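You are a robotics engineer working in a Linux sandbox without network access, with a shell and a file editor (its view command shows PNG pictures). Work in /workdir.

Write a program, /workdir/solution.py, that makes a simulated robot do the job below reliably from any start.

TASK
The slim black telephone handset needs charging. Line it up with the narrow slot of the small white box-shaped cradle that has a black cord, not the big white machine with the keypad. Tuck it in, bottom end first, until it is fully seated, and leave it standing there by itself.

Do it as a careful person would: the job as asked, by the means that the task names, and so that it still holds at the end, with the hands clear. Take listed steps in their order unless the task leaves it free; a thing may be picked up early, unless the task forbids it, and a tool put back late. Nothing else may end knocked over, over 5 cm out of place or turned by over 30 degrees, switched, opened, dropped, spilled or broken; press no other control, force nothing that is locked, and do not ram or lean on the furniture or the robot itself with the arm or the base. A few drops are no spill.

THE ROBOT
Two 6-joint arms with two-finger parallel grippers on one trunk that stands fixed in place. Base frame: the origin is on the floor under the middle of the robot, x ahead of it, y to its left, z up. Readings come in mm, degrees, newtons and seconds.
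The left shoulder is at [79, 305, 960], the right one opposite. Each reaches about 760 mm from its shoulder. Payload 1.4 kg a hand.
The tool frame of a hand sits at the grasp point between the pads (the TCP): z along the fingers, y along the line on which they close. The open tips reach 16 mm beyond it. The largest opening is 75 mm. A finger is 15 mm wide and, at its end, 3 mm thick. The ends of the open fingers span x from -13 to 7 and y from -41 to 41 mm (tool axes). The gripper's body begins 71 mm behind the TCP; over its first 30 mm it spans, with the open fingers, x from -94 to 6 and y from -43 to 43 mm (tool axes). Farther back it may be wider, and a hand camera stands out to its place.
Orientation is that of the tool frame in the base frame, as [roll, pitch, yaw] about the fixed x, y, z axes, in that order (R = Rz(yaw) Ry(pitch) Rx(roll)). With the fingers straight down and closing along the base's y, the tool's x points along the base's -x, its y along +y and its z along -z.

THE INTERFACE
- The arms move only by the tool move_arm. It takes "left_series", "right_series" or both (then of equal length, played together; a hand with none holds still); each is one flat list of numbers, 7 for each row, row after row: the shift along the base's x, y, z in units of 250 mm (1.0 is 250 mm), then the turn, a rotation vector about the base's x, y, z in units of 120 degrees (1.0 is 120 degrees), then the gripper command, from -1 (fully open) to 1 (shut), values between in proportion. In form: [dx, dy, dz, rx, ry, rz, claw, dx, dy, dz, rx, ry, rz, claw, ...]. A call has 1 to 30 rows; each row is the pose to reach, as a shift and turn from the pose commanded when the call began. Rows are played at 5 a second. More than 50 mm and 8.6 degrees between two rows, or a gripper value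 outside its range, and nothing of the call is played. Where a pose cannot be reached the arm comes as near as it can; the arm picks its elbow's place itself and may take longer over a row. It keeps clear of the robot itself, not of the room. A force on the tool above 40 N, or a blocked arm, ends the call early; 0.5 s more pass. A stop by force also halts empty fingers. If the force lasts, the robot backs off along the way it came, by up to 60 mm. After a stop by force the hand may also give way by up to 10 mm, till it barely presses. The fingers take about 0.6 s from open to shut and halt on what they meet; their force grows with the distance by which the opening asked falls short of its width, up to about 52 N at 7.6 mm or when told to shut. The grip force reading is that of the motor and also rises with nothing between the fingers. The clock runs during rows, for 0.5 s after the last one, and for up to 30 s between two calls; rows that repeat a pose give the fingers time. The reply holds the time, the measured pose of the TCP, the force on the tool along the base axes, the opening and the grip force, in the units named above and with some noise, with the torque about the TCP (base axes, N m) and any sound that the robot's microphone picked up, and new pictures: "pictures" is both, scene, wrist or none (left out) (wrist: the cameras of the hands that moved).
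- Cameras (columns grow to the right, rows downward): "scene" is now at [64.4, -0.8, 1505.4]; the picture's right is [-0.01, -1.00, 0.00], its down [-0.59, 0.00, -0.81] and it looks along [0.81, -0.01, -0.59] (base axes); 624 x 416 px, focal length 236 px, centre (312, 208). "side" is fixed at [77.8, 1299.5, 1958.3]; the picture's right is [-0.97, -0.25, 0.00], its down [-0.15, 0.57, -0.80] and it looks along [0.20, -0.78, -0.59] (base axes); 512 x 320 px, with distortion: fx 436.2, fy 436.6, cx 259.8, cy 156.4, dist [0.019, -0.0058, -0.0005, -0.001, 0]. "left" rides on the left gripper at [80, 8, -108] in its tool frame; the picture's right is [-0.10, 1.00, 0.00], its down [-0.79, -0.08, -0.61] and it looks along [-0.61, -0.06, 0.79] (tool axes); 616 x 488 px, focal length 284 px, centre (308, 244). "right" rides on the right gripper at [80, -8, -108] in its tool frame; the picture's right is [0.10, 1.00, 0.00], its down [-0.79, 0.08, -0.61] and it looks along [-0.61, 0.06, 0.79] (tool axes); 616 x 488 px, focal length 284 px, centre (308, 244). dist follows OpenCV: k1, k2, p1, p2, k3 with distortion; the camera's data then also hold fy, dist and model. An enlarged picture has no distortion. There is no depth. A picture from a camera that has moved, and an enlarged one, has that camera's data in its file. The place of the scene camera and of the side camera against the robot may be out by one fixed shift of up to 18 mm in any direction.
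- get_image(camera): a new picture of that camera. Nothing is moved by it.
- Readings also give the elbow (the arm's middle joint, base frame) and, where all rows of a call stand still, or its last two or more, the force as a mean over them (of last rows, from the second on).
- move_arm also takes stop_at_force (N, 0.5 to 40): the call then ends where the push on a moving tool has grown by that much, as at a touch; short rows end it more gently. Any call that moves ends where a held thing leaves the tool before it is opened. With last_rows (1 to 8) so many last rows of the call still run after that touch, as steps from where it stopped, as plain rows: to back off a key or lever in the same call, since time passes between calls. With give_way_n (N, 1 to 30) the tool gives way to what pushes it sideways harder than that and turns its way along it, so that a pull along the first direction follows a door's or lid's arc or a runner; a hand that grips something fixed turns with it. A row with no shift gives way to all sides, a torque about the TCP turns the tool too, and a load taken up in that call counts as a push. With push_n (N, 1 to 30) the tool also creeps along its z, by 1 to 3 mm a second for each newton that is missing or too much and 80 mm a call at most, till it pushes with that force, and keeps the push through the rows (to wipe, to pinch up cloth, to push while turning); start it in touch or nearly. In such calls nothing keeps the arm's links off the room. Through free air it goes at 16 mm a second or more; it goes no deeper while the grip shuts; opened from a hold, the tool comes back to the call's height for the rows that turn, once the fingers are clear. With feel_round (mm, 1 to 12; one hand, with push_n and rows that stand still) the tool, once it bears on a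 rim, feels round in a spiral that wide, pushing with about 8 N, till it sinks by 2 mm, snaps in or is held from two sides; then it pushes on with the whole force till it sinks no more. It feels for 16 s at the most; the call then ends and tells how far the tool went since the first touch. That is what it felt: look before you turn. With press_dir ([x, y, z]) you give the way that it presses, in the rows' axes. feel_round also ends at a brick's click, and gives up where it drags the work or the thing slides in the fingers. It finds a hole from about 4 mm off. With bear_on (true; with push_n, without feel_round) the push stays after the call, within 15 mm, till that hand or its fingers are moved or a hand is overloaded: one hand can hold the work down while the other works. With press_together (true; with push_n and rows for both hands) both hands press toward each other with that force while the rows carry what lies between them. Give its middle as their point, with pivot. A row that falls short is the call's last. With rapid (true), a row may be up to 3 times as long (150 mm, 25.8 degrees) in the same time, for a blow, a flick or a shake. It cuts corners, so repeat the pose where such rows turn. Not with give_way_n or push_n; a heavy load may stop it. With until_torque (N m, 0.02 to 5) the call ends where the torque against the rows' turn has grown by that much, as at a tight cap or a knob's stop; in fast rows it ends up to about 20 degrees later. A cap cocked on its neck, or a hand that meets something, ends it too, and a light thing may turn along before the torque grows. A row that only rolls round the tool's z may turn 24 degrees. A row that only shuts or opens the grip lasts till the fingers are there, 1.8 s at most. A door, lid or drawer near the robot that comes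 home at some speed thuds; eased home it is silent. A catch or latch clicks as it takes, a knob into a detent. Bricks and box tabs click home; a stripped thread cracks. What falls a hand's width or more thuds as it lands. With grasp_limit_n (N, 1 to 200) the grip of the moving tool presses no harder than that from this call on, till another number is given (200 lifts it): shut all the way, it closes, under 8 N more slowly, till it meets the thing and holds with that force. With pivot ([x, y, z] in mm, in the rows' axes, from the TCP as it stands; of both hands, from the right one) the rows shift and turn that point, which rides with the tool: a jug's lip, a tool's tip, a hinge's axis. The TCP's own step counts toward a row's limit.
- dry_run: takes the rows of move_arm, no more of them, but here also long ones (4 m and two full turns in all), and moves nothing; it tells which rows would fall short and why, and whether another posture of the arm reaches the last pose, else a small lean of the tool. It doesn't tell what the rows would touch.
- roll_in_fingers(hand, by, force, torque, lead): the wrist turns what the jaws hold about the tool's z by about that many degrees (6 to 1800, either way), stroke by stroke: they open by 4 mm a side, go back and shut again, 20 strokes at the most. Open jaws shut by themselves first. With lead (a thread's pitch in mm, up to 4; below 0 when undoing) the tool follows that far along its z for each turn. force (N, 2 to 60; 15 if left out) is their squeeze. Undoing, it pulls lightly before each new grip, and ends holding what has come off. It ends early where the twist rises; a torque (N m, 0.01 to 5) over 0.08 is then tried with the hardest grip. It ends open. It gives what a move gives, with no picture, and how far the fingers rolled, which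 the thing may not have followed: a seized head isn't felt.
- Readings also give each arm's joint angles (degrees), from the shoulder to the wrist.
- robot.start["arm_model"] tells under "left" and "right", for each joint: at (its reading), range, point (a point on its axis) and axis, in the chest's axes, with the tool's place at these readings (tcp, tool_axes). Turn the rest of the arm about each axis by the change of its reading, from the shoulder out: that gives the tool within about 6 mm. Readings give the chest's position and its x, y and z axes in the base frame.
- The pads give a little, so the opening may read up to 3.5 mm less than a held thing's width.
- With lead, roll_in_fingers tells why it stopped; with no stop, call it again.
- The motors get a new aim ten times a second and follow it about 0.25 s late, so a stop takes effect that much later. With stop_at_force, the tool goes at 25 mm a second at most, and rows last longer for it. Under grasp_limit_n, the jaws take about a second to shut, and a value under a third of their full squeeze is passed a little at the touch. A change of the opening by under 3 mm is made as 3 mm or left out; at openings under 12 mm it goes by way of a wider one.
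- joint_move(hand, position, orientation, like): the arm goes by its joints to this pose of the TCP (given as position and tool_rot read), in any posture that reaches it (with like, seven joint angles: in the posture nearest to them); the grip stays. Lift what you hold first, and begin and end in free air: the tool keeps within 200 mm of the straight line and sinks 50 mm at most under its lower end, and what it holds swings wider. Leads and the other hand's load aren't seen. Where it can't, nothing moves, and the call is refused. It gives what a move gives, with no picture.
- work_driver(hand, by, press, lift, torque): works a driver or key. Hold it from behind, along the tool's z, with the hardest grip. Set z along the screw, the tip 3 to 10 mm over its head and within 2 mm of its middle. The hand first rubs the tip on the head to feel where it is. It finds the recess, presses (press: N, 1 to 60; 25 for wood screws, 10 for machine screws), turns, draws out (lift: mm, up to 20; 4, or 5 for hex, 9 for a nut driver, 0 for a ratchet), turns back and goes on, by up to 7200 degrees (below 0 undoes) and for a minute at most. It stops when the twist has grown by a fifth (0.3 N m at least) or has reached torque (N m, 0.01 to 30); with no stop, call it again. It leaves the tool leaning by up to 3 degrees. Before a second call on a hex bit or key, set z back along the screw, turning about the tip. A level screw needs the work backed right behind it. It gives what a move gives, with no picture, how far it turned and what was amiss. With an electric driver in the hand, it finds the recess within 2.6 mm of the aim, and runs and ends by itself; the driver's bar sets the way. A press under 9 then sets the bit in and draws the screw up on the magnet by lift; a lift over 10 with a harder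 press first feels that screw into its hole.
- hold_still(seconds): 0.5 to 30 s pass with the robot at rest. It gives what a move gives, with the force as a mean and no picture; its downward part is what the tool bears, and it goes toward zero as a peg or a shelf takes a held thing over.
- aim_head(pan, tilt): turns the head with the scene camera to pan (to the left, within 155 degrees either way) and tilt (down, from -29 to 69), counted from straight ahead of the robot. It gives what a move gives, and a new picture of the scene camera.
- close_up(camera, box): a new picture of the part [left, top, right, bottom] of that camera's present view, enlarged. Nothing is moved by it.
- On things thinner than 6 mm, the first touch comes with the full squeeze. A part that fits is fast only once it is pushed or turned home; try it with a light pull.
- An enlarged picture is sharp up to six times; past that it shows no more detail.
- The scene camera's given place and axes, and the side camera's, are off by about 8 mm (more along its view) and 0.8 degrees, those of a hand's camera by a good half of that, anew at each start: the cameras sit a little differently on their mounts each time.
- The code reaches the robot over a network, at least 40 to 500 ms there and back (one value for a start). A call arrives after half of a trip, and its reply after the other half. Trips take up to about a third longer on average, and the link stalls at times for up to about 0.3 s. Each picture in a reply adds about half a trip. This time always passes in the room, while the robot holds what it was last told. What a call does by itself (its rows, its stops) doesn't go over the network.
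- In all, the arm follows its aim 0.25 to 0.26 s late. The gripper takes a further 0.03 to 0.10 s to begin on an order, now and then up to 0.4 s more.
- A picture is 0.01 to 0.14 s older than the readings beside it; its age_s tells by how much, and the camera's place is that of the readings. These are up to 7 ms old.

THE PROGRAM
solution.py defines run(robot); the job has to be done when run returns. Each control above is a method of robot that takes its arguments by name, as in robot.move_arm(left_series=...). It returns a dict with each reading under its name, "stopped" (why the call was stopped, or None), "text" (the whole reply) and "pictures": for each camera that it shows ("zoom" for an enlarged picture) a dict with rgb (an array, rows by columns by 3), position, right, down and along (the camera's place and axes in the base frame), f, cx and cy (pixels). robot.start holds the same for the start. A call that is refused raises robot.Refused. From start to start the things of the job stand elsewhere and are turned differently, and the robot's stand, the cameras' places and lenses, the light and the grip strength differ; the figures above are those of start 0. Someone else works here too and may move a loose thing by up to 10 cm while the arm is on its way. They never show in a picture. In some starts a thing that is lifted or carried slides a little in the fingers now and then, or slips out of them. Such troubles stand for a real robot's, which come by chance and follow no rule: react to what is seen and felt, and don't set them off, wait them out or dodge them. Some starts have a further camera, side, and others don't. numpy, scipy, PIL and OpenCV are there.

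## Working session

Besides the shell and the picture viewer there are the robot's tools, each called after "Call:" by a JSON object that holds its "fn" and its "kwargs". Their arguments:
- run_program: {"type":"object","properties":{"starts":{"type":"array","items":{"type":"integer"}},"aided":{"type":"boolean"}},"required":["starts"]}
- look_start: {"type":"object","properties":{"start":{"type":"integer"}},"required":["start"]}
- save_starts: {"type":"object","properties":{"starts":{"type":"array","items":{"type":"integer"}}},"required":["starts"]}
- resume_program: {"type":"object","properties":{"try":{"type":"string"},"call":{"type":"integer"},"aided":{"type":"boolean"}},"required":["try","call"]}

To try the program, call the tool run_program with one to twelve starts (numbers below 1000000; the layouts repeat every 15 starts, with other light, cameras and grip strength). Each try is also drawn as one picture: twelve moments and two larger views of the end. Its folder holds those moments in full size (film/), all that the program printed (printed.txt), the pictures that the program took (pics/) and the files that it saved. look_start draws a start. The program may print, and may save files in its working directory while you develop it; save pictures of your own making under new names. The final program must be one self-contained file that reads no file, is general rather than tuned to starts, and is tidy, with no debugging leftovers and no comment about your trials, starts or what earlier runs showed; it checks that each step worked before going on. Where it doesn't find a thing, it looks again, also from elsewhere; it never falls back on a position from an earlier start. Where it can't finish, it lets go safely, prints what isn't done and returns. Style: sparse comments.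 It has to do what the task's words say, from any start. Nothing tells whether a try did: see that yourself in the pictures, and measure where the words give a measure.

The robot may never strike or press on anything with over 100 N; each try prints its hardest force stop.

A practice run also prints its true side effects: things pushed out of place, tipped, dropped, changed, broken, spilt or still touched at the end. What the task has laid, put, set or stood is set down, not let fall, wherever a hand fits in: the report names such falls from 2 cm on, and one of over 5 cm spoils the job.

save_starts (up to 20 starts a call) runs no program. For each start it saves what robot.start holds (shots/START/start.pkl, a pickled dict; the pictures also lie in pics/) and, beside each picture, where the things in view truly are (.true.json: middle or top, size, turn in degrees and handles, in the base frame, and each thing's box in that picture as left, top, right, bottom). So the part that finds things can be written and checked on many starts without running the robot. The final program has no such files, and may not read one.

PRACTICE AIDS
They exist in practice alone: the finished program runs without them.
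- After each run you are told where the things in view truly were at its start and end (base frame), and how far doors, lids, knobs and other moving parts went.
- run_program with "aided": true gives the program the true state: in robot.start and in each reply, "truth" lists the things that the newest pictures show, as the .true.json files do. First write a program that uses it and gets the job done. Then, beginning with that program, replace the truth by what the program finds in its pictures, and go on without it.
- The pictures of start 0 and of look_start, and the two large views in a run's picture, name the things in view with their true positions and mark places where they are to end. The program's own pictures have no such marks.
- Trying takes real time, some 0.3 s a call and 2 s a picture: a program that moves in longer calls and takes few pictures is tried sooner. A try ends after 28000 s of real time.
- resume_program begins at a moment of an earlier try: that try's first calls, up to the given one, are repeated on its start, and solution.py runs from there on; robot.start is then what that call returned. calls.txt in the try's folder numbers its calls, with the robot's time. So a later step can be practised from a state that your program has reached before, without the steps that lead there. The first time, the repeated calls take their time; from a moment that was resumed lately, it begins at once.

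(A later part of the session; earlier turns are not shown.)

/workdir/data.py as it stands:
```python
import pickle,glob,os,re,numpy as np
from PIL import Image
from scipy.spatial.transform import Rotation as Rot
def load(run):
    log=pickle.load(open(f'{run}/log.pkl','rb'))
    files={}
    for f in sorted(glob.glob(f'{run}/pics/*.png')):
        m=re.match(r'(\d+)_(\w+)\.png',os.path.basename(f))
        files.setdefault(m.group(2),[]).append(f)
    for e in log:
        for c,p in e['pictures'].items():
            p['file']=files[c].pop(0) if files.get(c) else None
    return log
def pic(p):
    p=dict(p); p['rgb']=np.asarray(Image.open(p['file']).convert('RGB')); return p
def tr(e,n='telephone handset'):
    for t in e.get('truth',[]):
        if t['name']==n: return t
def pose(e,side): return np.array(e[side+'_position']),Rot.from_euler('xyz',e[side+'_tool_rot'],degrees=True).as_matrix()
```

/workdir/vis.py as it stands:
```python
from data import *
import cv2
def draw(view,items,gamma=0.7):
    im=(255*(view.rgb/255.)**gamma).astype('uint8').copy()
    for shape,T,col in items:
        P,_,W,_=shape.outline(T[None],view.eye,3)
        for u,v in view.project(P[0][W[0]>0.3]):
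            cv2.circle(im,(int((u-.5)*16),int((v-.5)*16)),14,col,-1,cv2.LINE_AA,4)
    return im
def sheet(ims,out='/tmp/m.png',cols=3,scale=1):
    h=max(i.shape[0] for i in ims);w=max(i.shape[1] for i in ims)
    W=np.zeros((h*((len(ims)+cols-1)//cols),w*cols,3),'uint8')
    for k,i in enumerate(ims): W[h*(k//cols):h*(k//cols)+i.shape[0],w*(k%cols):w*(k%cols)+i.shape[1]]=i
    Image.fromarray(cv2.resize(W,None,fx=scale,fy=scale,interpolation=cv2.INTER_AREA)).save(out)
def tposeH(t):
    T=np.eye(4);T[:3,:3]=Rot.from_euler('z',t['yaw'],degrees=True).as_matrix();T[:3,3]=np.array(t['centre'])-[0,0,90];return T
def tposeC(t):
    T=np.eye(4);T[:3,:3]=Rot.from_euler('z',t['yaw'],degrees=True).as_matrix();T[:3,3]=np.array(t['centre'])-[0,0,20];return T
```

Call:
{"fn": "run_program", "kwargs": {"starts": [45,52,49,51,54,55,56,57], "aided": true}}

```text
start 45: the program ran to its end; ended at 136 s after 82 calls; force stops 0; side effects: none; picture: runs/011_start45/film.png
truly, at the start (base frame, mm): telephone handset middle [527.0, -73.0, 1005.0], turned -137.0 degrees; phone cradle slot top [600.0, -160.0, 926.0], turned 90.0 degrees; amber tumbler middle [435.0, 230.0, 965.0], turned -2.0 degrees; phone cradle middle [600.0, -160.0, 935.0], turned 0.0 degrees; tissue box middle [530.0, 450.0, 1005.0], turned -88.0 degrees; trail mix pouch middle [530.0, 260.0, 1000.0], turned -35.0 degrees; phone cradle cord middle [705.0, -234.0, 839.0]; phone cradle plug middle [700.0, -212.0, 800.0], turned 0.0 degrees; candy dish cover middle [440.0, 50.0, 945.0], turned -2.0 degrees; dog treat bag middle [680.0, -340.0, 615.0], turned -20.0 degrees; end cupboard left door middle [409.0, 390.0, 493.0], turned to 0.0 degrees (shut 0.0, open 100.0); recipe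 box middle [560.0, 690.0, 943.0], turned -90.0 degrees; recipe box lid middle [559.0, 690.0, 984.0], turned to -0.0 degrees (shut 0.0, open 105.0); glasses case middle [700.0, 220.0, 926.0], turned -80.0 degrees; glasses case lid middle [700.0, 220.0, 952.0], turned to -0.0 degrees (shut 0.0, open 105.0)
truly, at the end (base frame, mm): telephone handset middle [604.0, -164.0, 1017.0], turned 180.0 degrees; phone cradle slot top [600.0, -160.0, 926.0], turned 90.0 degrees; trail mix pouch middle [530.0, 260.0, 1000.0], turned -35.0 degrees; amber tumbler middle [435.0, 230.0, 965.0], turned -2.0 degrees; tissue box middle [530.0, 450.0, 1005.0], turned -88.0 degrees; phone cradle middle [600.0, -160.0, 935.0], turned 0.0 degrees; candy dish cover middle [440.0, 50.0, 945.0], turned -2.0 degrees; recipe box lid middle [559.0, 690.0, 984.0], turned to -0.0 degrees (shut 0.0, open 105.0); stud finder middle [740.0, 420.0, 1000.0], turned -60.0 degrees
truly, parts that move: end cupboard left door turns from 0 (shut) to 100 (open) degrees: 0 at the start, 0 to 0 on the way, 0 at the end; recipe box lid turns from 0 (shut) to 105 (open) degrees: -0 at the start, -0 to -0 on the way, -0 at the end; glasses case lid turns from 0 (shut) to 105 (open) degrees: -0 at the start, -0 to -0 on the way, -0 at the end; card index box lid turns from 0 (shut) to 105 (open) degrees: -0 at the start, -0 to -0 on the way, -0 at the end
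Setback: the handset slipped out of the fingers.
The handset stands in its cradle.

start 52: the program ran to its end; ended at 110 s after 66 calls; force stops 0; side effects: none; picture: runs/011_start52/film.png
truly, at the start (base frame, mm): telephone handset middle [534.0, 158.0, 1005.0], turned 81.0 degrees; phone cradle slot top [550.0, -110.0, 926.0], turned 90.0 degrees; amber tumbler middle [385.0, 280.0, 965.0], turned -2.0 degrees; phone cradle middle [550.0, -110.0, 935.0], turned 0.0 degrees; tissue box middle [480.0, 500.0, 1005.0], turned -88.0 degrees; trail mix pouch middle [480.0, 310.0, 1000.0], turned -35.0 degrees; phone cradle cord middle [655.0, -184.0, 839.0]; phone cradle plug middle [650.0, -162.0, 800.0], turned 0.0 degrees; dog treat bag middle [630.0, -290.0, 615.0], turned -20.0 degrees; cork coaster middle [385.0, 780.0, 919.0], turned 9.0 degrees; recipe box lid middle [509.0, 740.0, 984.0], turned to -0.0 degrees (shut 0.0, open 105.0); candy dish cover middle [390.0, 100.0, 945.0], turned -2.0 degrees; recipe box middle [510.0, 740.0, 943.0], turned -90.0 degrees
truly, at the end (base frame, mm): telephone handset middle [554.0, -112.0, 1017.0], turned -1.0 degrees; phone cradle slot top [551.0, -110.0, 926.0], turned 90.0 degrees; trail mix pouch middle [480.0, 310.0, 1000.0], turned -35.0 degrees; amber tumbler middle [385.0, 280.0, 965.0], turned -2.0 degrees; tissue box middle [480.0, 500.0, 1005.0], turned -88.0 degrees; candy dish cover middle [390.0, 100.0, 945.0], turned -2.0 degrees; glasses case lid middle [650.0, 270.0, 952.0], turned to -0.0 degrees (shut 0.0, open 105.0); stud finder middle [690.0, 470.0, 1000.0], turned -60.0 degrees; glasses case middle [650.0, 270.0, 926.0], turned -80.0 degrees; phone cradle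 middle [551.0, -110.0, 935.0], turned 0.0 degrees
truly, parts that move: recipe box lid turns from 0 (shut) to 105 (open) degrees: -0 at the start, -0 to -0 on the way, -0 at the end; glasses case lid turns from 0 (shut) to 105 (open) degrees: -0 at the start, -0 to -0 on the way, -0 at the end
The handset stands in its cradle.

start 49: the program ran to its end; ended at 137 s after 68 calls; force stops 0; side effects: none; picture: runs/011_start49/film.png
truly, at the start (base frame, mm): telephone handset middle [558.0, -18.0, 1005.0], turned -141.0 degrees; phone cradle slot top [550.0, -160.0, 926.0], turned 90.0 degrees; phone cradle middle [550.0, -160.0, 935.0], turned 0.0 degrees; tissue box middle [480.0, 450.0, 1005.0], turned -88.0 degrees; phone cradle cord middle [655.0, -234.0, 839.0]; phone cradle plug middle [650.0, -212.0, 800.0], turned 0.0 degrees; amber tumbler middle [385.0, 230.0, 965.0], turned -2.0 degrees; trail mix pouch middle [480.0, 260.0, 1000.0], turned -35.0 degrees; cork coaster middle [385.0, 730.0, 919.0], turned 9.0 degrees; candy dish cover middle [390.0, 50.0, 945.0], turned -2.0 degrees; recipe box lid middle [509.0, 690.0, 984.0], turned to -0.0 degrees (shut 0.0, open 105.0); dog treat bag middle [630.0, -340.0, 615.0], turned -20.0 degrees; recipe box middle [510.0, 690.0, 943.0], turned -90.0 degrees
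truly, at the end (base frame, mm): telephone handset middle [554.0, -163.0, 1017.0], turned -179.0 degrees; phone cradle slot top [550.0, -160.0, 926.0], turned 90.0 degrees; trail mix pouch middle [480.0, 260.0, 1000.0], turned -35.0 degrees; tissue box middle [480.0, 450.0, 1005.0], turned -88.0 degrees; amber tumbler middle [385.0, 230.0, 965.0], turned -2.0 degrees; phone cradle middle [550.0, -160.0, 935.0], turned 0.0 degrees; stud finder middle [690.0, 420.0, 1000.0], turned -60.0 degrees; recipe box lid middle [509.0, 690.0, 984.0], turned to -0.0 degrees (shut 0.0, open 105.0); candy dish cover middle [390.0, 50.0, 945.0], turned -2.0 degrees; glasses case lid middle [650.0, 220.0, 952.0], turned to -0.0 degrees (shut 0.0, open 105.0); recipe box middle [510.0, 690.0, 943.0], turned -90.0 degrees; card index box lid middle [660.0, 650.0, 1062.0], turned to -0.0 degrees (shut 0.0, open 105.0); glasses case middle [650.0, 220.0, 926.0], turned -80.0 degrees; cork coaster middle [385.0, 730.0, 919.0], turned 9.0 degrees
truly, parts that move: recipe box lid turns from 0 (shut) to 105 (open) degrees: -0 at the start, -0 to -0 on the way, -0 at the end; glasses case lid turns from 0 (shut) to 105 (open) degrees: -0 at the start, -0 to -0 on the way, -0 at the end; card index box lid turns from 0 (shut) to 105 (open) degrees: -0 at the start, -0 to -0 on the way, -0 at the end
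The handset stands in its cradle.

start 51: the program ran to its end; ended at 327 s after 198 calls; force stops 0; side effects: none; picture: runs/011_start51/film.png
truly, at the start (base frame, mm): telephone handset middle [547.0, -15.0, 1005.0], turned 40.0 degrees; phone cradle slot top [550.0, -160.0, 926.0], turned 90.0 degrees; phone cradle middle [550.0, -160.0, 935.0], turned 0.0 degrees; tissue box middle [480.0, 450.0, 1005.0], turned -88.0 degrees; phone cradle cord middle [655.0, -234.0, 839.0]; phone cradle plug middle [650.0, -212.0, 800.0], turned 0.0 degrees; amber tumbler middle [385.0, 230.0, 965.0], turned -2.0 degrees; trail mix pouch middle [480.0, 260.0, 1000.0], turned -35.0 degrees; cork coaster middle [385.0, 730.0, 919.0], turned 9.0 degrees; candy dish cover middle [390.0, 50.0, 945.0], turned -2.0 degrees; recipe box lid middle [509.0, 690.0, 984.0], turned to -0.0 degrees (shut 0.0, open 105.0); dog treat bag middle [630.0, -340.0, 615.0], turned -20.0 degrees; recipe box middle [510.0, 690.0, 943.0], turned -90.0 degrees
truly, at the end (base frame, mm): telephone handset middle [560.0, -204.0, 1017.0], turned 19.0 degrees; phone cradle slot top [557.0, -203.0, 926.0], turned 106.0 degrees; trail mix pouch middle [480.0, 260.0, 1000.0], turned -35.0 degrees; tissue box middle [480.0, 450.0, 1005.0], turned -88.0 degrees; amber tumbler middle [385.0, 230.0, 965.0], turned -2.0 degrees; phone cradle middle [557.0, -203.0, 935.0], turned 16.0 degrees; stud finder middle [690.0, 420.0, 1000.0], turned -60.0 degrees; recipe box lid middle [509.0, 690.0, 984.0], turned to -0.0 degrees (shut 0.0, open 105.0); candy dish cover middle [390.0, 50.0, 945.0], turned -2.0 degrees; glasses case lid middle [650.0, 220.0, 952.0], turned to -0.0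 degrees (shut 0.0, open 105.0); recipe box middle [510.0, 690.0, 943.0], turned -90.0 degrees; card index box lid middle [660.0, 650.0, 1062.0], turned to -0.0 degrees (shut 0.0, open 105.0); glasses case middle [650.0, 220.0, 926.0], turned -80.0 degrees
truly, parts that move: recipe box lid turns from 0 (shut) to 105 (open) degrees: -0 at the start, -0 to -0 on the way, -0 at the end; glasses case lid turns from 0 (shut) to 105 (open) degrees: -0 at the start, -0 to -0 on the way, -0 at the end; card index box lid turns from 0 (shut) to 105 (open) degrees: -0 at the start, -0 to -0 on the way, -0 at the end; blind vane turns from -15 (shut) to 60 (open) degrees: 0 at the start, 0 to 0 on the way, 0 at the end; blind vane turns from -15 (shut) to 60 (open) degrees: 0 at the start, 0 to 0 on the way, 0 at the end; blind vane turns from -15 (shut) to 60 (open) degrees: 0 at the start, 0 to 0 on the way, 0 at the end
Setback: the handset can't be made out over the cradle.
Setback: the handset slipped out of the fingers.
The handset stands in its cradle.

start 54: the program ran to its end; ended at 110 s after 65 calls; force stops 0; side effects: phone cradle was pushed out of place; picture: runs/011_start54/film.png
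truly, at the start (base frame, mm): telephone handset middle [549.0, -25.0, 1005.0], turned 1.0 degrees; phone cradle slot top [550.0, -110.0, 926.0], turned 90.0 degrees; phone cradle middle [550.0, -110.0, 935.0], turned 0.0 degrees; amber tumbler middle [385.0, 280.0, 965.0], turned -2.0 degrees; tissue box middle [480.0, 500.0, 1005.0], turned -88.0 degrees; phone cradle cord middle [655.0, -184.0, 839.0]; trail mix pouch middle [480.0, 310.0, 1000.0], turned -35.0 degrees; phone cradle plug middle [650.0, -162.0, 800.0], turned 0.0 degrees; dog treat bag middle [630.0, -290.0, 615.0], turned -20.0 degrees; cork coaster middle [385.0, 780.0, 919.0], turned 9.0 degrees; recipe box lid middle [509.0, 740.0, 984.0], turned to -0.0 degrees (shut 0.0, open 105.0); recipe box middle [510.0, 740.0, 943.0], turned -90.0 degrees; candy dish cover middle [390.0, 100.0, 945.0], turned -2.0 degrees
truly, at the end (base frame, mm): telephone handset middle [563.0, -168.0, 1017.0], turned 2.0 degrees; phone cradle slot top [559.0, -167.0, 926.0], turned 93.0 degrees; trail mix pouch middle [480.0, 310.0, 1000.0], turned -35.0 degrees; amber tumbler middle [385.0, 280.0, 965.0], turned -2.0 degrees; tissue box middle [480.0, 500.0, 1005.0], turned -88.0 degrees; candy dish cover middle [390.0, 100.0, 945.0], turned -2.0 degrees; phone cradle middle [559.0, -167.0, 935.0], turned 3.0 degrees; glasses case lid middle [650.0, 270.0, 952.0], turned to -0.0 degrees (shut 0.0, open 105.0); stud finder middle [690.0, 470.0, 1000.0], turned -60.0 degrees; glasses case middle [650.0, 270.0, 926.0], turned -80.0 degrees
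truly, parts that move: recipe box lid turns from 0 (shut) to 105 (open) degrees: -0 at the start, -0 to -0 on the way, -0 at the end; glasses case lid turns from 0 (shut) to 105 (open) degrees: -0 at the start, -0 to -0 on the way, -0 at the end; card index box lid turns from 0 (shut) to 105 (open) degrees: -0 at the start, -0 to -0 on the way, -0 at the end; blind vane turns from -15 (shut) to 60 (open) degrees: 0 at the start, 0 to 0 on the way, 0 at the end; blind vane turns from -15 (shut) to 60 (open) degrees: 0 at the start, 0 to 0 on the way, 0 at the end; blind vane turns from -15 (shut) to 60 (open) degrees: 0 at the start, 0 to 0 on the way, 0 at the end
The handset stands in its cradle.

start 55: the program ran to its end; ended at 110 s after 66 calls; force stops 0; side effects: none; picture: runs/011_start55/film.png
truly, at the start (base frame, mm): telephone handset middle [621.0, 70.0, 1005.0], turned 52.0 degrees; phone cradle slot top [600.0, -210.0, 926.0], turned 90.0 degrees; amber tumbler middle [435.0, 180.0, 965.0], turned -2.0 degrees; tissue box middle [530.0, 400.0, 1005.0], turned -88.0 degrees; trail mix pouch middle [530.0, 210.0, 1000.0], turned -35.0 degrees; phone cradle middle [600.0, -210.0, 935.0], turned 0.0 degrees; candy dish cover middle [440.0, 0.0, 945.0], turned -2.0 degrees; phone cradle cord middle [705.0, -284.0, 839.0]; end cupboard left door middle [409.0, 340.0, 493.0], turned to 0.0 degrees (shut 0.0, open 100.0); glasses case middle [700.0, 170.0, 926.0], turned -80.0 degrees; glasses case lid middle [700.0, 170.0, 952.0], turned to -0.0 degrees (shut 0.0, open 105.0); recipe box middle [560.0, 640.0, 943.0], turned -90.0 degrees; recipe box lid middle [559.0, 640.0, 984.0], turned to -0.0 degrees (shut 0.0, open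 105.0)
truly, at the end (base frame, mm): telephone handset middle [604.0, -209.0, 1017.0], turned 0.0 degrees; phone cradle slot top [600.0, -210.0, 926.0], turned 90.0 degrees; tissue box middle [530.0, 400.0, 1005.0], turned -88.0 degrees; trail mix pouch middle [530.0, 210.0, 1000.0], turned -35.0 degrees; amber tumbler middle [435.0, 180.0, 965.0], turned -2.0 degrees; recipe box lid middle [559.0, 640.0, 984.0], turned to -0.0 degrees (shut 0.0, open 105.0); phone cradle middle [600.0, -210.0, 935.0], turned 0.0 degrees; cork coaster middle [435.0, 680.0, 919.0], turned 9.0 degrees; recipe box middle [560.0, 640.0, 943.0], turned -90.0 degrees; stud finder middle [740.0, 370.0, 1000.0], turned -60.0 degrees; card index box lid middle [710.0, 600.0, 1062.0], turned to -0.0 degrees (shut 0.0, open 105.0)
truly, parts that move: end cupboard left door turns from 0 (shut) to 100 (open) degrees: 0 at the start, 0 to 0 on the way, 0 at the end; glasses case lid turns from 0 (shut) to 105 (open) degrees: -0 at the start, -0 to -0 on the way, -0 at the end; recipe box lid turns from 0 (shut) to 105 (open) degrees: -0 at the start, -0 to -0 on the way, -0 at the end; card index box lid turns from 0 (shut) to 105 (open) degrees: -0 at the start, -0 to -0 on the way, -0 at the end
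The handset stands in its cradle.

start 56: the program ran to its end; ended at 181 s after 104 calls; force stops 0; side effects: none; picture: runs/011_start56/film.png
truly, at the start (base frame, mm): telephone handset middle [593.0, 154.0, 1005.0], turned 135.0 degrees; phone cradle slot top [550.0, -110.0, 926.0], turned 90.0 degrees; phone cradle middle [550.0, -110.0, 935.0], turned 0.0 degrees; amber tumbler middle [385.0, 280.0, 965.0], turned -2.0 degrees; tissue box middle [480.0, 500.0, 1005.0], turned -88.0 degrees; phone cradle cord middle [655.0, -184.0, 839.0]; trail mix pouch middle [480.0, 310.0, 1000.0], turned -35.0 degrees; phone cradle plug middle [650.0, -162.0, 800.0], turned 0.0 degrees; dog treat bag middle [630.0, -290.0, 615.0], turned -20.0 degrees; cork coaster middle [385.0, 780.0, 919.0], turned 9.0 degrees; recipe box lid middle [509.0, 740.0, 984.0], turned to -0.0 degrees (shut 0.0, open 105.0); recipe box middle [510.0, 740.0, 943.0], turned -90.0 degrees; candy dish cover middle [390.0, 100.0, 945.0], turned -2.0 degrees
truly, at the end (base frame, mm): telephone handset middle [580.0, -40.0, 1015.0], turned 150.0 degrees; phone cradle slot top [563.0, -65.0, 926.0], turned 60.0 degrees; trail mix pouch middle [480.0, 310.0, 1000.0], turned -35.0 degrees; amber tumbler middle [385.0, 280.0, 965.0], turned -2.0 degrees; tissue box middle [480.0, 500.0, 1005.0], turned -88.0 degrees; candy dish cover middle [390.0, 100.0, 945.0], turned -2.0 degrees; stud finder middle [690.0, 470.0, 1000.0], turned -60.0 degrees; glasses case lid middle [650.0, 270.0, 952.0], turned to -0.0 degrees (shut 0.0, open 105.0); glasses case middle [650.0, 270.0, 926.0], turned -80.0 degrees
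truly, parts that move: recipe box lid turns from 0 (shut) to 105 (open) degrees: -0 at the start, -0 to -0 on the way, -0 at the end; card index box lid turns from 0 (shut) to 105 (open) degrees: -0 at the start, -0 to -0 on the way, -0 at the end; glasses case lid turns from 0 (shut) to 105 (open) degrees: -0 at the start, -0 to -0 on the way, -0 at the end
Setback: the handset slipped out of the fingers.
Setback: the handset can't be made out over the cradle.
Setback: the handset slipped out of the fingers.
Setback: the handset isn't in sight.
Setback: the handset isn't in sight.
Not done: the handset isn't seated in its cradle.

start 57: the program ran to its end; ended at 103 s after 56 calls; force stops 0; side effects: none; picture: runs/011_start57/film.png
truly, at the start (base frame, mm): telephone handset middle [437.0, -73.0, 1005.0], turned 78.0 degrees; phone cradle slot top [550.0, -110.0, 926.0], turned 90.0 degrees; phone cradle middle [550.0, -110.0, 935.0], turned 0.0 degrees; amber tumbler middle [385.0, 280.0, 965.0], turned -2.0 degrees; tissue box middle [480.0, 500.0, 1005.0], turned -88.0 degrees; phone cradle cord middle [655.0, -184.0, 839.0]; trail mix pouch middle [480.0, 310.0, 1000.0], turned -35.0 degrees; dog treat bag middle [630.0, -290.0, 615.0], turned -20.0 degrees; cork coaster middle [385.0, 780.0, 919.0], turned 9.0 degrees; recipe box lid middle [509.0, 740.0, 984.0], turned to -0.0 degrees (shut 0.0, open 105.0); candy dish cover middle [390.0, 100.0, 945.0], turned -2.0 degrees; recipe box middle [510.0, 740.0, 943.0], turned -90.0 degrees
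truly, at the end (base frame, mm): telephone handset middle [554.0, -112.0, 1017.0], turned 0.0 degrees; phone cradle slot top [550.0, -110.0, 926.0], turned 90.0 degrees; trail mix pouch middle [480.0, 310.0, 1000.0], turned -35.0 degrees; amber tumbler middle [385.0, 280.0, 965.0], turned -2.0 degrees; tissue box middle [480.0, 500.0, 1005.0], turned -88.0 degrees; candy dish cover middle [390.0, 100.0, 945.0], turned -2.0 degrees; glasses case lid middle [650.0, 270.0, 952.0], turned to -0.0 degrees (shut 0.0, open 105.0); stud finder middle [690.0, 470.0, 1000.0], turned -60.0 degrees; phone cradle middle [550.0, -110.0, 935.0], turned 0.0 degrees; glasses case middle [650.0, 270.0, 926.0], turned -80.0 degrees
truly, parts that move: recipe box lid turns from 0 (shut) to 105 (open) degrees: -0 at the start, -0 to -0 on the way, -0 at the end; glasses case lid turns from 0 (shut) to 105 (open) degrees: -0 at the start, -0 to -0 on the way, -0 at the end; card index box lid turns from 0 (shut) to 105 (open) degrees: -0 at the start, -0 to -0 on the way, -0 at the end; blind vane turns from -15 (shut) to 60 (open) degrees: 0 at the start, 0 to 0 on the way, 0 at the end
The handset stands in its cradle.
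```

```bash
cd /workdir && cat > trk.py <<'E'
from rep import *
def trk(run):
    L=load(run); last=None
    for i,e in enumerate(L):
        h,c=tr(e),tr(e,'phone cradle')
        if h or c:
            cur=(h and (list(h['centre']),h['yaw'],h.get('tilt')),c and (list(c['centre']),c['yaw'],c.get('tilt')))
            if cur!=last: print(i,e['call'],cur)
            last=cur
if __name__=='__main__': trk(sys.argv[1])
E
python3 rep.py runs/011_start54 m 0 34; python3 trk.py runs/011_start54 | head -20
```

```text
4 locate scene True <529.5 -39.6 884.4 y178 t-1.0,-1.2> 0.82 0.99 
5 locate scene True <507.1 -37.1 892.7 y178 t-0.6,-0.3> 0.80 0.99 
6 locate scene True <563.7 -40.1 897.9 y-0 t-0.9,-1.3> 0.81 0.81 
7 locate scene False <552.6 -124.7 898.0 y-0 t-0.4,-0.2> 0.96 0.95 
7 survey <518.8 -38.9 915.0 y178 t0.0,0.0> <552.6 -124.7 915.0 y-0 t0.0,0.0>  TRUE H[549.0, -25.0, 1005.0] y1.0 C[550.0, -110.0, 935.0] y0.0
7 plan right [0.00 180.00 26.19 35.00] 
  8 t13 r d[ -0.7   0.  113.7] w[-0.   0.7  0. ] n6 -> [ 398.2 -299.7  995.1] g75.0 
8 move right [-1.2  0.6 -4.9] 0.70 [ 0.3 25.5 69.8 84.9 90.4 -0.2] [2.  6.1 5.4 6.6 3.5 3. ] 
  9 t15 r d[ -1.4   0.1 215.4] w[  1.  -52.8  -0.6] n11 -> [ 397.  -300.5 1208.5] g75.0 
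9 move right [-1.2 -0.8  8.5] 0.31 [-0.4 -6.7 68.2 66.8 89.4  0.1] [1.6 5.3 5.4 6.  3.  3. ] 
  10 t18 r d[ 22.6 265.8 -48.3] w[-2.5 -2.1 -2.3] n9 -> [ 420.7  -36.  1167.3] g75.0 
10 move right [ 0.8 -0.9 -2.7] 0.96 [ 47.2  21.2  46.6  70.1 128.9  33.1] [1.5 4.4 5.4 4.8 2.4 3. ] 
  11 t20 r d[ -2.    1.3 -21.8] w[ 2.2 -0.6  0.1] n5 -> [ 419.7  -33.3 1140.1] g75.0 
11 move right [-0.2  1.8 -3.9] 0.48 [ 47.5  16.1  61.2  60.3 128.9  34. ] [1.5 4.6 4.1 4.1 3.  3. ] 
12 refit <558.9 -4.8 933.9 y0 t3.4,-3.1> 1.00 0.95  TRUE H[549.0, -25.0, 1005.0] y1.0
  13 t23 r d[ 84.9  20.3 -32.1] w[-0.7  0.7  0.1] n8 -> [ 500.6  -12.7 1115.1] g75.0 
13 move right [-1.9 -2.1  2.2] 0.63 [ 41.6  32.6  44.1  57.2 124.9  28.7] [1.7 6.2 5.7 4.9 3.  2.9] 
14 refit <559.8 -9.9 930.3 y-2 t2.6,-3.6> 1.00 0.93  TRUE H[549.0, -25.0, 1005.0] y1.0
  15 t27 r d[ 41.2  -2.2 -49.8] w[0.  0.4 0.2] n6 -> [ 541.7  -14.3 1070.6] g75.0 
15 move right [0.8 1.2 0.1] 0.38 [ 38.1  36.6  48.7  47.4 122.4  26.1] [1.7 6.2 7.3 5.9 3.  2.9] 
16 refit <554.9 -12.8 930.2 y-2 t2.5,-2.5> 1.00 0.98  TRUE H[549.0, -25.0, 1005.0] y1.0
  17 t30 r d[ 5.6 -5.5  1. ] w[ 0.9 -0.9  0.4] n2 -> [ 549.7  -18.1 1057.2] g75.0 
17 move right [ 0.6  0.4 -2.8] 0.53 [ 37.   36.7  51.6  44.2 121.   25.2] [1.7 6.8 7.3 5.9 3.  2.9] 
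18 refit <554.5 -13.2 930.8 y-1 t2.5,-3.2> 1.00 1.00  TRUE H[549.0, -25.0, 1005.0] y1.0
  19 t33 r d[0. 0. 0.] w[0. 0. 0.] n5 -> [ 550.5  -17.1 1056.8] g27.7 
  20 t37 r d[-32.6 -11.9  90.3] w[-0.  -1.3  0.5] n16 -> [ 514.6  -33.6 1144.5] g27.6 
20 move right [-20.9 -16.9   2.7] 18.27 [ 38.   44.5  14.1  74.  121.2  24.8] [1.7 6.8 6.5 4.3 2.9 2.9] 
  21 t40 r d[   4.7    4.3 -128.8] w[-11.2  14.9  -0.5] n10 -> [ 521.2  -27.4 1058.1] g27.6 
21 move right [-14.3 -10.7 -83.7] 115.76 [ 38.4  48.5  24.3  72.1 122.2  25.2] [1.7 8.4 6.5 4.3 2.9 2.5] 
  22 t42 r d[  29.2 -100.4   96.2] w[  9.2 -11.    1.6] n9 -> [ 552.3 -120.2 1103.2] g27.6 
22 move right [ -0.3   4.5 -38.6] 0.30 [ 25.   29.2  50.4  53.2 109.5  14.9] [ 2.1 10.   5.7  3.9  2.1  2.1] 
  23 t44 r d[-0.8 -5.9 44.2] w[ 2.1 -5.3 -1.7] n3 -> [ 549.8 -129.9 1148.2] g27.6 
23 move right [-2.8 -5.2  6.4] 0.33 [ 24.7  27.2  45.8  54.6 111.2  14.6] [ 2.1 10.   4.5  3.9  2.1  3.2] 
23 stations [110.  25. 490.  32.] [155.  21. 560. -16.] 16.14 22.92 45.00 
  24 t47 l d[ 92.6  -0.3 173.1] w[  0.6 -51.6  -0.6] n11 -> [ 329.3  462.3 1203.7] g75.0 
24 move left [-0.7 -0.4  3.7] 0.35 [-43.6  -3.8  63.5  78.7  58.1 -31.5] [2.1 6.3 4.6 6.6 3.5 3.1] 
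  25 t50 l d[ 176.2 -255.5  -50.6] w[ -0.6   3.2 -38.9] n14 -> [ 504.9  207.8 1158.1] g75.0 
25 move left [-1.5 -2.2 -7.6] 0.78 [  4.9  21.5  46.2  68.8  65.3 -23. ] [1.6 6.3 4.6 6.7 3.5 3.2] 
28 locate left False <565.1 -178.3 940.6 y5 t-3.2,2.0> 0.96 0.98 
28 rough <565.1 -178.3 940.6 y5 t-3.2,2.0> <572.0 -182.7 1018.7 y-171 t-14.2,-3.4> 0.55 
  29 t55 r d[  7.4 -15.5 -17. ] w[0.3 0.8 1.2] n3 -> [ 557.6 -147.9 1131.4] g27.6 
29 move right [ 1.3 -0.8 -5.5] 0.18 [ 21.6  25.2  52.6  50.1 108.1  13.3] [ 2.1 10.   4.1  4.   2.2  3.3] 
  30 t56 r d[-2.4  4.4  5.5] w[ 0.2 -0.7  0.6] n2 -> [ 556.4 -145.6 1132.3] g27.6 
30 move right [ 0.1  1.5 -4.6] 0.54 [ 22.   25.   52.7  50.  108.1  13. ] [ 1.7 10.   4.1  4.   2.2  3.3] 
31 cradle_view left <565.2 -178.4 940.8 y5 t-3.4,1.9> 0.96 
  32 t61 l d[-323.2 -199.2   11. ] w[-3.1 -4.4 -1.9] n17 -> [ 181.7    9.  1168.3] g75.0 
32 move left [ 1.5  0.9 -0.4] 0.32 [ 79.8 -14.1  85.4  61.5 120.5  25.5] [1.6 6.3 4.6 6.7 3.9 3.4] 
end clock 110.2
0 start (([549.0, -25.0, 1005.0], 1.0, 0), ([550.0, -110.0, 935.0], 0.0, 0))
19 move_arm (([549.0, -24.0, 1005.0], 1.0, 1), ([550.0, -110.0, 935.0], 0.0, 0))
20 move_arm (([514.0, -46.0, 1093.0], 0.0, 3), ([550.0, -110.0, 935.0], 0.0, 0))
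21 move_arm (([511.0, -45.0, 1009.0], -1.0, 13), ([550.0, -110.0, 935.0], 0.0, 0))
22 move_arm (([546.0, -126.0, 1048.0], 2.0, 5), ([559.0, -167.0, 935.0], 3.0, 0))
23 move_arm (([548.0, -135.0, 1093.0], 1.0, 3), ([559.0, -167.0, 935.0], 3.0, 0))
24 move_arm (([549.0, -135.0, 1094.0], 1.0, 3), ([559.0, -167.0, 935.0], 3.0, 0))
29 move_arm (([555.0, -152.0, 1075.0], 1.0, 2), ([559.0, -167.0, 935.0], 3.0, 0))
30 move_arm (([555.0, -152.0, 1076.0], 1.0, 2), ([559.0, -167.0, 935.0], 3.0, 0))
32 move_arm (([555.0, -152.0, 1077.0], 1.0, 2), ([559.0, -167.0, 935.0], 3.0, 0))
37 move_arm (([556.0, -165.0, 1071.0], 3.0, 1), ([559.0, -167.0, 935.0], 3.0, 0))
38 move_arm (([558.0, -165.0, 1065.0], 4.0, 1), ([559.0, -167.0, 935.0], 3.0, 0))
39 close_up (([559.0, -165.0, 1065.0], 4.0, 1), ([559.0, -167.0, 935.0], 3.0, 0))
43 move_arm (([560.0, -168.0, 1056.0], 2.0, 1), ([559.0, -167.0, 935.0], 3.0, 0))
44 move_arm (([558.0, -169.0, 1050.0], 2.0, 1), ([559.0, -167.0, 935.0], 3.0, 0))
45 move_arm (([560.0, -169.0, 1050.0], 2.0, 1), ([559.0, -167.0, 935.0], 3.0, 0))
46 move_arm (([561.0, -169.0, 1048.0], 3.0, 1), ([559.0, -167.0, 935.0], 3.0, 0))
47 move_arm (([561.0, -169.0, 1044.0], 2.0, 0), ([559.0, -167.0, 935.0], 3.0, 0))
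48 move_arm (([559.0, -169.0, 1036.0], 3.0, 1), ([559.0, -167.0, 935.0], 3.0, 0))
49 move_arm (([560.0, -169.0, 1026.0], 2.0, 1), ([559.0, -167.0, 935.0], 3.0, 0))
```

View /workdir/runs/011_start54/film.png

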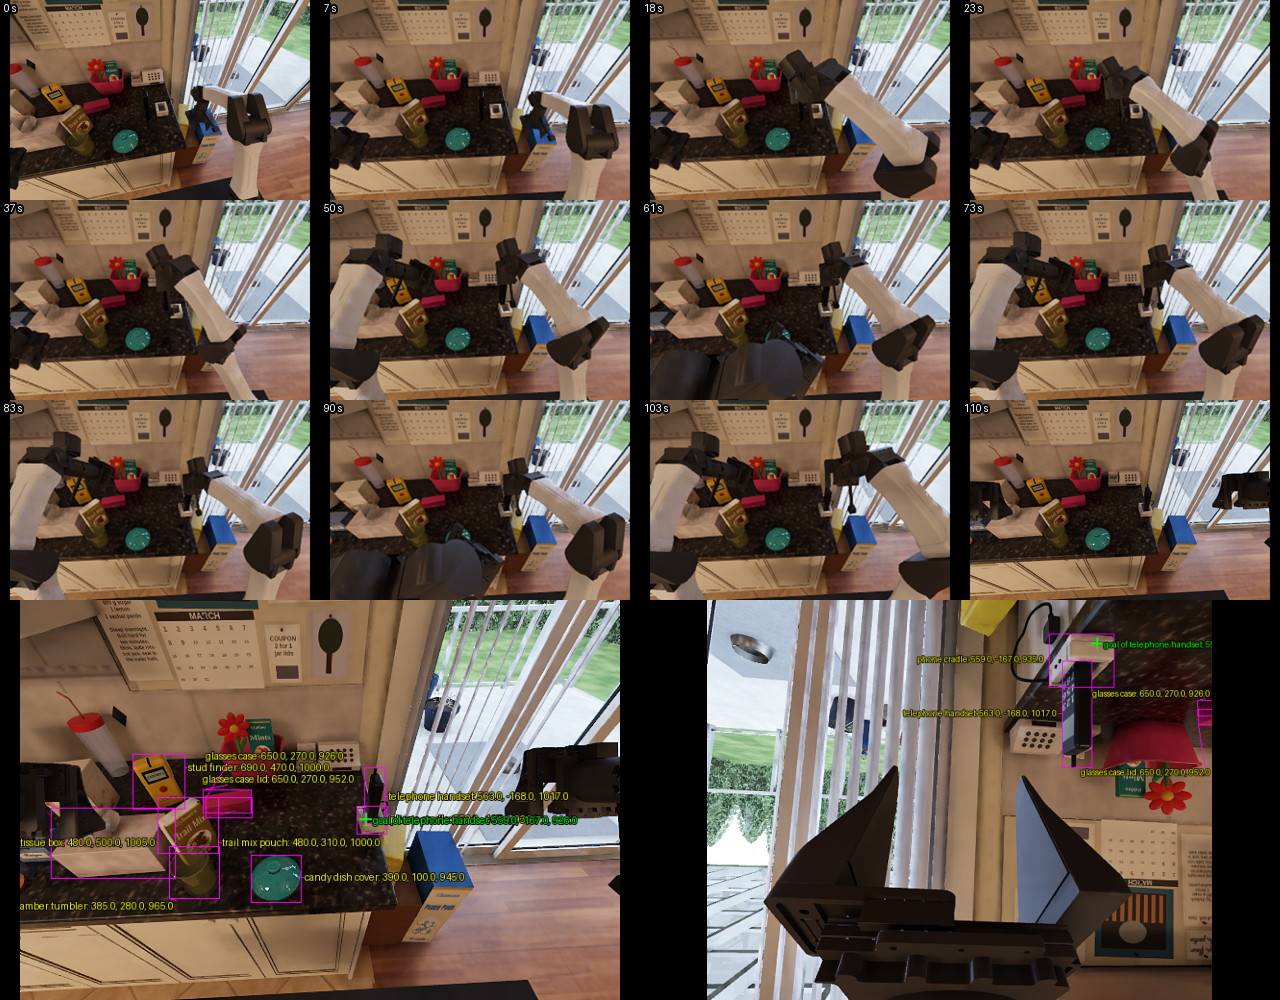

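```bash
cd /workdir && python3 rep.py runs/011_start51 | cut -c1-190 | grep -v cradle_view | head -50; python3 trk.py runs/011_start51 | awk 'NR<45' | cut -c1-120
```

```text
4 locate scene True <527.9 -15.5 916.3 y35 t0.2,1.7> 0.88 0.96 
5 locate scene True <580.8 -16.6 884.1 y94 t0.5,0.9> 0.80 0.95 
6 locate scene True <524.2 -322.0 909.2 y155 t0.3,1.6> 0.67 0.67 
7 locate scene False <545.5 -161.4 908.2 y-0 t0.3,-0.2> 0.91 0.98 
7 survey <534.5 -15.7 915.0 y35 t0.0,0.0> <545.5 -161.4 915.0 y-0 t0.0,0.0>  TRUE H[547.0, -15.0, 1005.0] y40.0 C[550.0, -160.0, 935.0] y0.0
7 plan right [0.00 0.00 21.15 40.00] 
12 refit <552.3 -1.2 939.8 y38 t-0.3,0.9> 0.98 0.91  TRUE H[547.0, -15.0, 1005.0] y40.0
14 refit <551.9 4.5 935.8 y38 t1.4,-1.3> 1.00 0.84  TRUE H[547.0, -15.0, 1005.0] y40.0
18 refit <546.5 0.3 934.3 y38 t0.2,-0.1> 0.96 1.00  TRUE H[547.0, -15.0, 1005.0] y40.0
20 refit <549.0 1.9 934.2 y38 t2.5,-2.5> 1.00 1.00  TRUE H[547.0, -15.0, 1005.0] y40.0
25 stations [105.  21. 490.  32.] [150.  21. 490.  16.] 25.82 22.38 45.00 
30 locate left False <556.7 -210.1 935.3 y17 t-1.6,0.7> 0.97 0.98 
30 rough <556.7 -210.1 935.3 y17 t-1.6,0.7> <540.9 -204.7 1045.1 y20 t1.3,-1.0> 0.79 
37 locate left False <558.4 -214.6 945.0 y17 t-3.7,0.1> 0.95 0.99 
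38 measure <-3.1 13.3 68.9 y6 t1.0,0.5> <-1.4 -1.3 69.6 y0 t0.0,-0.6> [1.00 0.42]  TRUE t1 y3.0 err[ -1.9 -17.4  -7.1]
43 measure <1.7 16.7 70.3 y1 t0.6,-0.6> <-0.3 0.0 63.4 y0 t-0.4,-0.2> [0.71 1.00]  TRUE t2 y-3.0 err[-0.2 -2.7 -0.7]
48 measure <-0.2 0.7 61.1 y-5 t-3.6,0.4> <-0.0 -0.4 60.7 y-0 t0.2,0.2> [0.88 1.00]  TRUE t3 y-4.0 err[-0.5  2.5 -0.1]
53 measure <-2.2 1.6 65.4 y-1 t-0.1,-0.2> <-1.3 0.1 64.2 y-0 t0.0,-0.2> [1.00 0.89]  TRUE t2 y1.0 err[-2.   3.8 -0.6]
67 measure <4.0 -3.2 18.1 y-1 t0.2,-1.2> <3.2 0.1 11.2 y0 t-0.1,-0.9> [0.74 0.69]  TRUE t2 y1.0 err[-0.7  1.5  5.1]
67 setback the handset can't be made out over the cradle 
83 locate scene True <543.4 -7.0 906.0 y34 t0.3,0.1> 0.85 0.99 
84 locate scene True <524.9 -3.3 898.1 y92 t0.7,0.1> 0.60 0.89 
85 locate scene True <495.1 -13.7 908.2 y177 t0.3,0.1> 0.52 0.99 
86 locate scene False <553.7 -204.8 907.1 y16 t0.2,-0.2> 0.95 0.99 
86 survey <542.5 -7.0 915.0 y34 t0.0,0.0> <553.7 -204.8 915.0 y16 t0.0,0.0>  TRUE H[546.0, -6.0, 1005.0] y34.0 C[558.0, -203.0, 935.0] y15.0
86 plan right [0.00 0.00 31.34 35.00] 
89 refit <561.9 17.0 940.5 y33 t2.6,-2.4> 1.00 0.92  TRUE H[546.0, -6.0, 1005.0] y34.0
91 refit <549.8 14.3 937.0 y33 t2.6,-2.0> 0.95 0.87  TRUE H[546.0, -6.0, 1005.0] y34.0
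93 refit <554.2 16.7 937.5 y29 t3.1,-3.9> 1.00 1.00  TRUE H[546.0, -6.0, 1005.0] y34.0
97 refit <549.0 12.1 937.3 y33 t3.2,-3.0> 0.99 1.00  TRUE H[546.0, -6.0, 1005.0] y34.0
99 setback the handset slipped out of the fingers 
105 locate scene True <542.4 -0.6 905.0 y34 t0.2,0.8> 0.92 0.97 
106 locate scene False <553.7 -204.8 907.1 y16 t0.2,-0.1> 0.95 0.99 
106 survey <540.6 -0.6 915.0 y34 t0.0,0.0> <553.7 -204.8 915.0 y16 t0.0,0.0>  TRUE H[544.0, 0.0, 1005.0] y34.0 C[558.0, -203.0, 935.0] y15.0
106 plan right [0.00 0.00 30.55 35.00] 
109 refit <557.5 22.9 940.8 y33 t2.1,-1.3> 0.99 0.93  TRUE H[544.0, 0.0, 1005.0] y34.0
111 refit <547.4 21.0 937.1 y34 t2.3,-1.3> 0.98 0.88  TRUE H[544.0, 0.0, 1005.0] y34.0
113 refit <547.5 20.9 936.1 y32 t2.9,-2.9> 1.00 1.00  TRUE H[544.0, 0.0, 1005.0] y34.0
115 refit <546.7 20.4 935.8 y32 t3.3,-3.3> 1.00 1.00  TRUE H[544.0, 0.0, 1005.0] y34.0
120 stations [105.  21. 490.  16.] [150.  21. 490.   0.] 17.01 29.82 45.00 
124 locate left False <552.0 -205.8 931.9 y17 t-1.5,1.1> 0.99 0.98 
124 rough <552.0 -205.8 931.9 y17 t-1.5,1.1> <551.0 -215.2 1019.6 y17 t-0.1,0.5> 0.88 
130 locate left False <551.5 -212.4 937.5 y18 t-3.9,0.6> 0.96 0.98 
131 measure <-1.3 7.5 61.0 y-1 t-2.2,-0.5> <-2.2 -0.0 59.9 y0 t0.1,0.4> [0.88 0.89]  TRUE t1 y1.0 err[-1.3  2.4 -0.1]
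137 measure <5.9 5.3 57.8 y0 t0.9,-2.6> <0.4 0.6 62.7 y0 t0.2,0.0> [1.00 0.96]  TRUE t3 y3.0 err[-1.6  2.8 -0.3]
142 measure <4.8 0.8 55.1 y-1 t0.5,-1.7> <1.1 0.7 60.9 y-0 t0.1,-0.0> [0.91 1.00]  TRUE t2 y3.0 err[-1.1  3.   0. ]
155 measure <2.5 -1.8 17.5 y-0 t-0.2,-1.1> <2.6 0.9 11.3 y0 t-0.2,-0.9> [0.78 0.77]  TRUE t1 y3.0 err[-0.4  1.9  5.5]
161 measure <-1.0 0.2 55.4 y1 t0.1,-0.0> <-0.7 -0.5 62.9 y-0 t0.1,-0.2> [0.96 1.00]  TRUE t1 y2.0 err[-1.4  2.2 -0.6]
169 measure <7.8 0.3 39.1 y-1 t0.1,-2.8> <2.6 -0.4 44.6 y-0 t0.0,-1.1> [0.86 0.83]  TRUE t3 y1.0 err[-0.4  1.2 -0.1]
175 measure <-2.3 0.3 62.5 y-1 t0.2,0.0> <0.6 -1.8 61.7 y-0 t-0.2,-0.2> [0.91 0.99]  TRUE t1 y2.0 err[-0.5  2.6 -0.5]
0 start (([547.0, -15.0, 1005.0], 40.0, 0), ([550.0, -160.0, 935.0], 0.0, 0))
21 move_arm (([545.0, -11.0, 1005.0], 36.0, 0), ([550.0, -160.0, 935.0], 0.0, 0))
22 move_arm (([503.0, -34.0, 1086.0], 36.0, 0), ([550.0, -160.0, 935.0], 0.0, 0))
23 move_arm (([502.0, -36.0, 1008.0], 36.0, 13), ([550.0, -160.0, 935.0], 0.0, 0))
24 move_arm (([529.0, -156.0, 1040.0], 2.0, 10), ([557.0, -201.0, 935.0], 15.0, 0))
25 move_arm (([533.0, -177.0, 1119.0], 1.0, 3), ([558.0, -203.0, 935.0], 15.0, 0))
27 move_arm (([533.0, -177.0, 1120.0], 1.0, 3), ([558.0, -203.0, 935.0], 15.0, 0))
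31 move_arm (([554.0, -172.0, 1055.0], 17.0, 3), ([558.0, -203.0, 935.0], 15.0, 0))
32 move_arm (([550.0, -175.0, 1080.0], 18.0, 1), ([558.0, -203.0, 935.0], 15.0, 0))
37 close_up (([550.0, -175.0, 1081.0], 18.0, 1), ([558.0, -203.0, 935.0], 15.0, 0))
39 move_arm (([554.0, -185.0, 1075.0], 12.0, 2), ([558.0, -203.0, 935.0], 15.0, 0))
40 close_up (([554.0, -185.0, 1076.0], 12.0, 2), ([558.0, -203.0, 935.0], 15.0, 0))
44 move_arm (([558.0, -198.0, 1066.0], 11.0, 3), ([558.0, -203.0, 935.0], 15.0, 0))
46 move_arm (([558.0, -199.0, 1066.0], 11.0, 3), ([558.0, -203.0, 935.0], 15.0, 0))
49 move_arm (([557.0, -205.0, 1070.0], 16.0, 2), ([558.0, -203.0, 935.0], 15.0, 0))
51 move_arm (([558.0, -205.0, 1071.0], 16.0, 2), ([558.0, -203.0, 935.0], 15.0, 0))
54 move_arm (([564.0, -206.0, 1057.0], 16.0, 2), ([558.0, -203.0, 935.0], 15.0, 0))
55 move_arm (([559.0, -207.0, 1051.0], 16.0, 2), ([558.0, -203.0, 935.0], 15.0, 0))
56 move_arm (([561.0, -207.0, 1045.0], 16.0, 2), ([558.0, -203.0, 935.0], 15.0, 0))
57 move_arm (([560.0, -206.0, 1042.0], 16.0, 2), ([558.0, -203.0, 935.0], 15.0, 0))
58 move_arm (([559.0, -208.0, 1033.0], 16.0, 2), ([558.0, -203.0, 935.0], 15.0, 0))
59 move_arm (([561.0, -207.0, 1029.0], 16.0, 2), ([558.0, -203.0, 935.0], 15.0, 0))
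60 move_arm (([560.0, -206.0, 1022.0], 16.0, 2), ([558.0, -203.0, 935.0], 15.0, 0))
61 move_arm (([560.0, -208.0, 1019.0], 16.0, 2), ([558.0, -203.0, 935.0], 15.0, 0))
62 move_arm (([562.0, -207.0, 1018.0], 16.0, 2), ([558.0, -203.0, 935.0], 15.0, 0))
69 move_arm (([560.0, -207.0, 1079.0], 16.0, 3), ([558.0, -203.0, 935.0], 15.0, 0))
70 move_arm (([519.0, -26.0, 1086.0], 34.0, 5), ([558.0, -203.0, 935.0], 15.0, 0))
71 move_arm (([507.0, -33.0, 1008.0], 34.0, 8), ([558.0, -203.0, 935.0], 15.0, 0))
72 move_arm (([521.0, -25.0, 1042.0], 34.0, 2), ([558.0, -203.0, 935.0], 15.0, 0))
73 move_arm (([543.0, -11.0, 1007.0], 34.0, 1), ([558.0, -203.0, 935.0], 15.0, 0))
74 move_arm (([544.0, -10.0, 1006.0], 34.0, 2), ([558.0, -203.0, 935.0], 15.0, 0))
75 move_arm (([544.0, -10.0, 1006.0], 34.0, 3), ([558.0, -203.0, 935.0], 15.0, 0))
76 move_arm (([546.0, -6.0, 1005.0], 34.0, 0), ([558.0, -203.0, 935.0], 15.0, 0))
98 move_arm (([543.0, -3.0, 1005.0], 35.0, 1), ([558.0, -203.0, 935.0], 15.0, 0))
99 move_arm (([546.0, -2.0, 1005.0], 34.0, 1), ([558.0, -203.0, 935.0], 15.0, 0))
100 move_arm (([544.0, 1.0, 1005.0], 34.0, 0), ([558.0, -203.0, 935.0], 15.0, 0))
101 move_arm (([544.0, 0.0, 1005.0], 34.0, 0), ([558.0, -203.0, 935.0], 15.0, 0))
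116 move_arm (([543.0, 3.0, 1005.0], 35.0, 2), ([558.0, -203.0, 935.0], 15.0, 0))
117 move_arm (([522.0, -8.0, 1064.0], 35.0, 4), ([558.0, -203.0, 935.0], 15.0, 0))
118 move_arm (([523.0, -8.0, 1060.0], 35.0, 4), ([558.0, -203.0, 935.0], 15.0, 0))
119 move_arm (([553.0, -204.0, 1099.0], 16.0, 1), ([558.0, -203.0, 935.0], 15.0, 0))
120 move_arm (([552.0, -206.0, 1094.0], 16.0, 1), ([558.0, -203.0, 935.0], 15.0, 0))
124 close_up (([552.0, -207.0, 1094.0], 16.0, 1), ([558.0, -203.0, 935.0], 15.0, 0))
125 move_arm (([555.0, -195.0, 1066.0], 16.0, 1), ([558.0, -203.0, 935.0], 15.0, 0))
```

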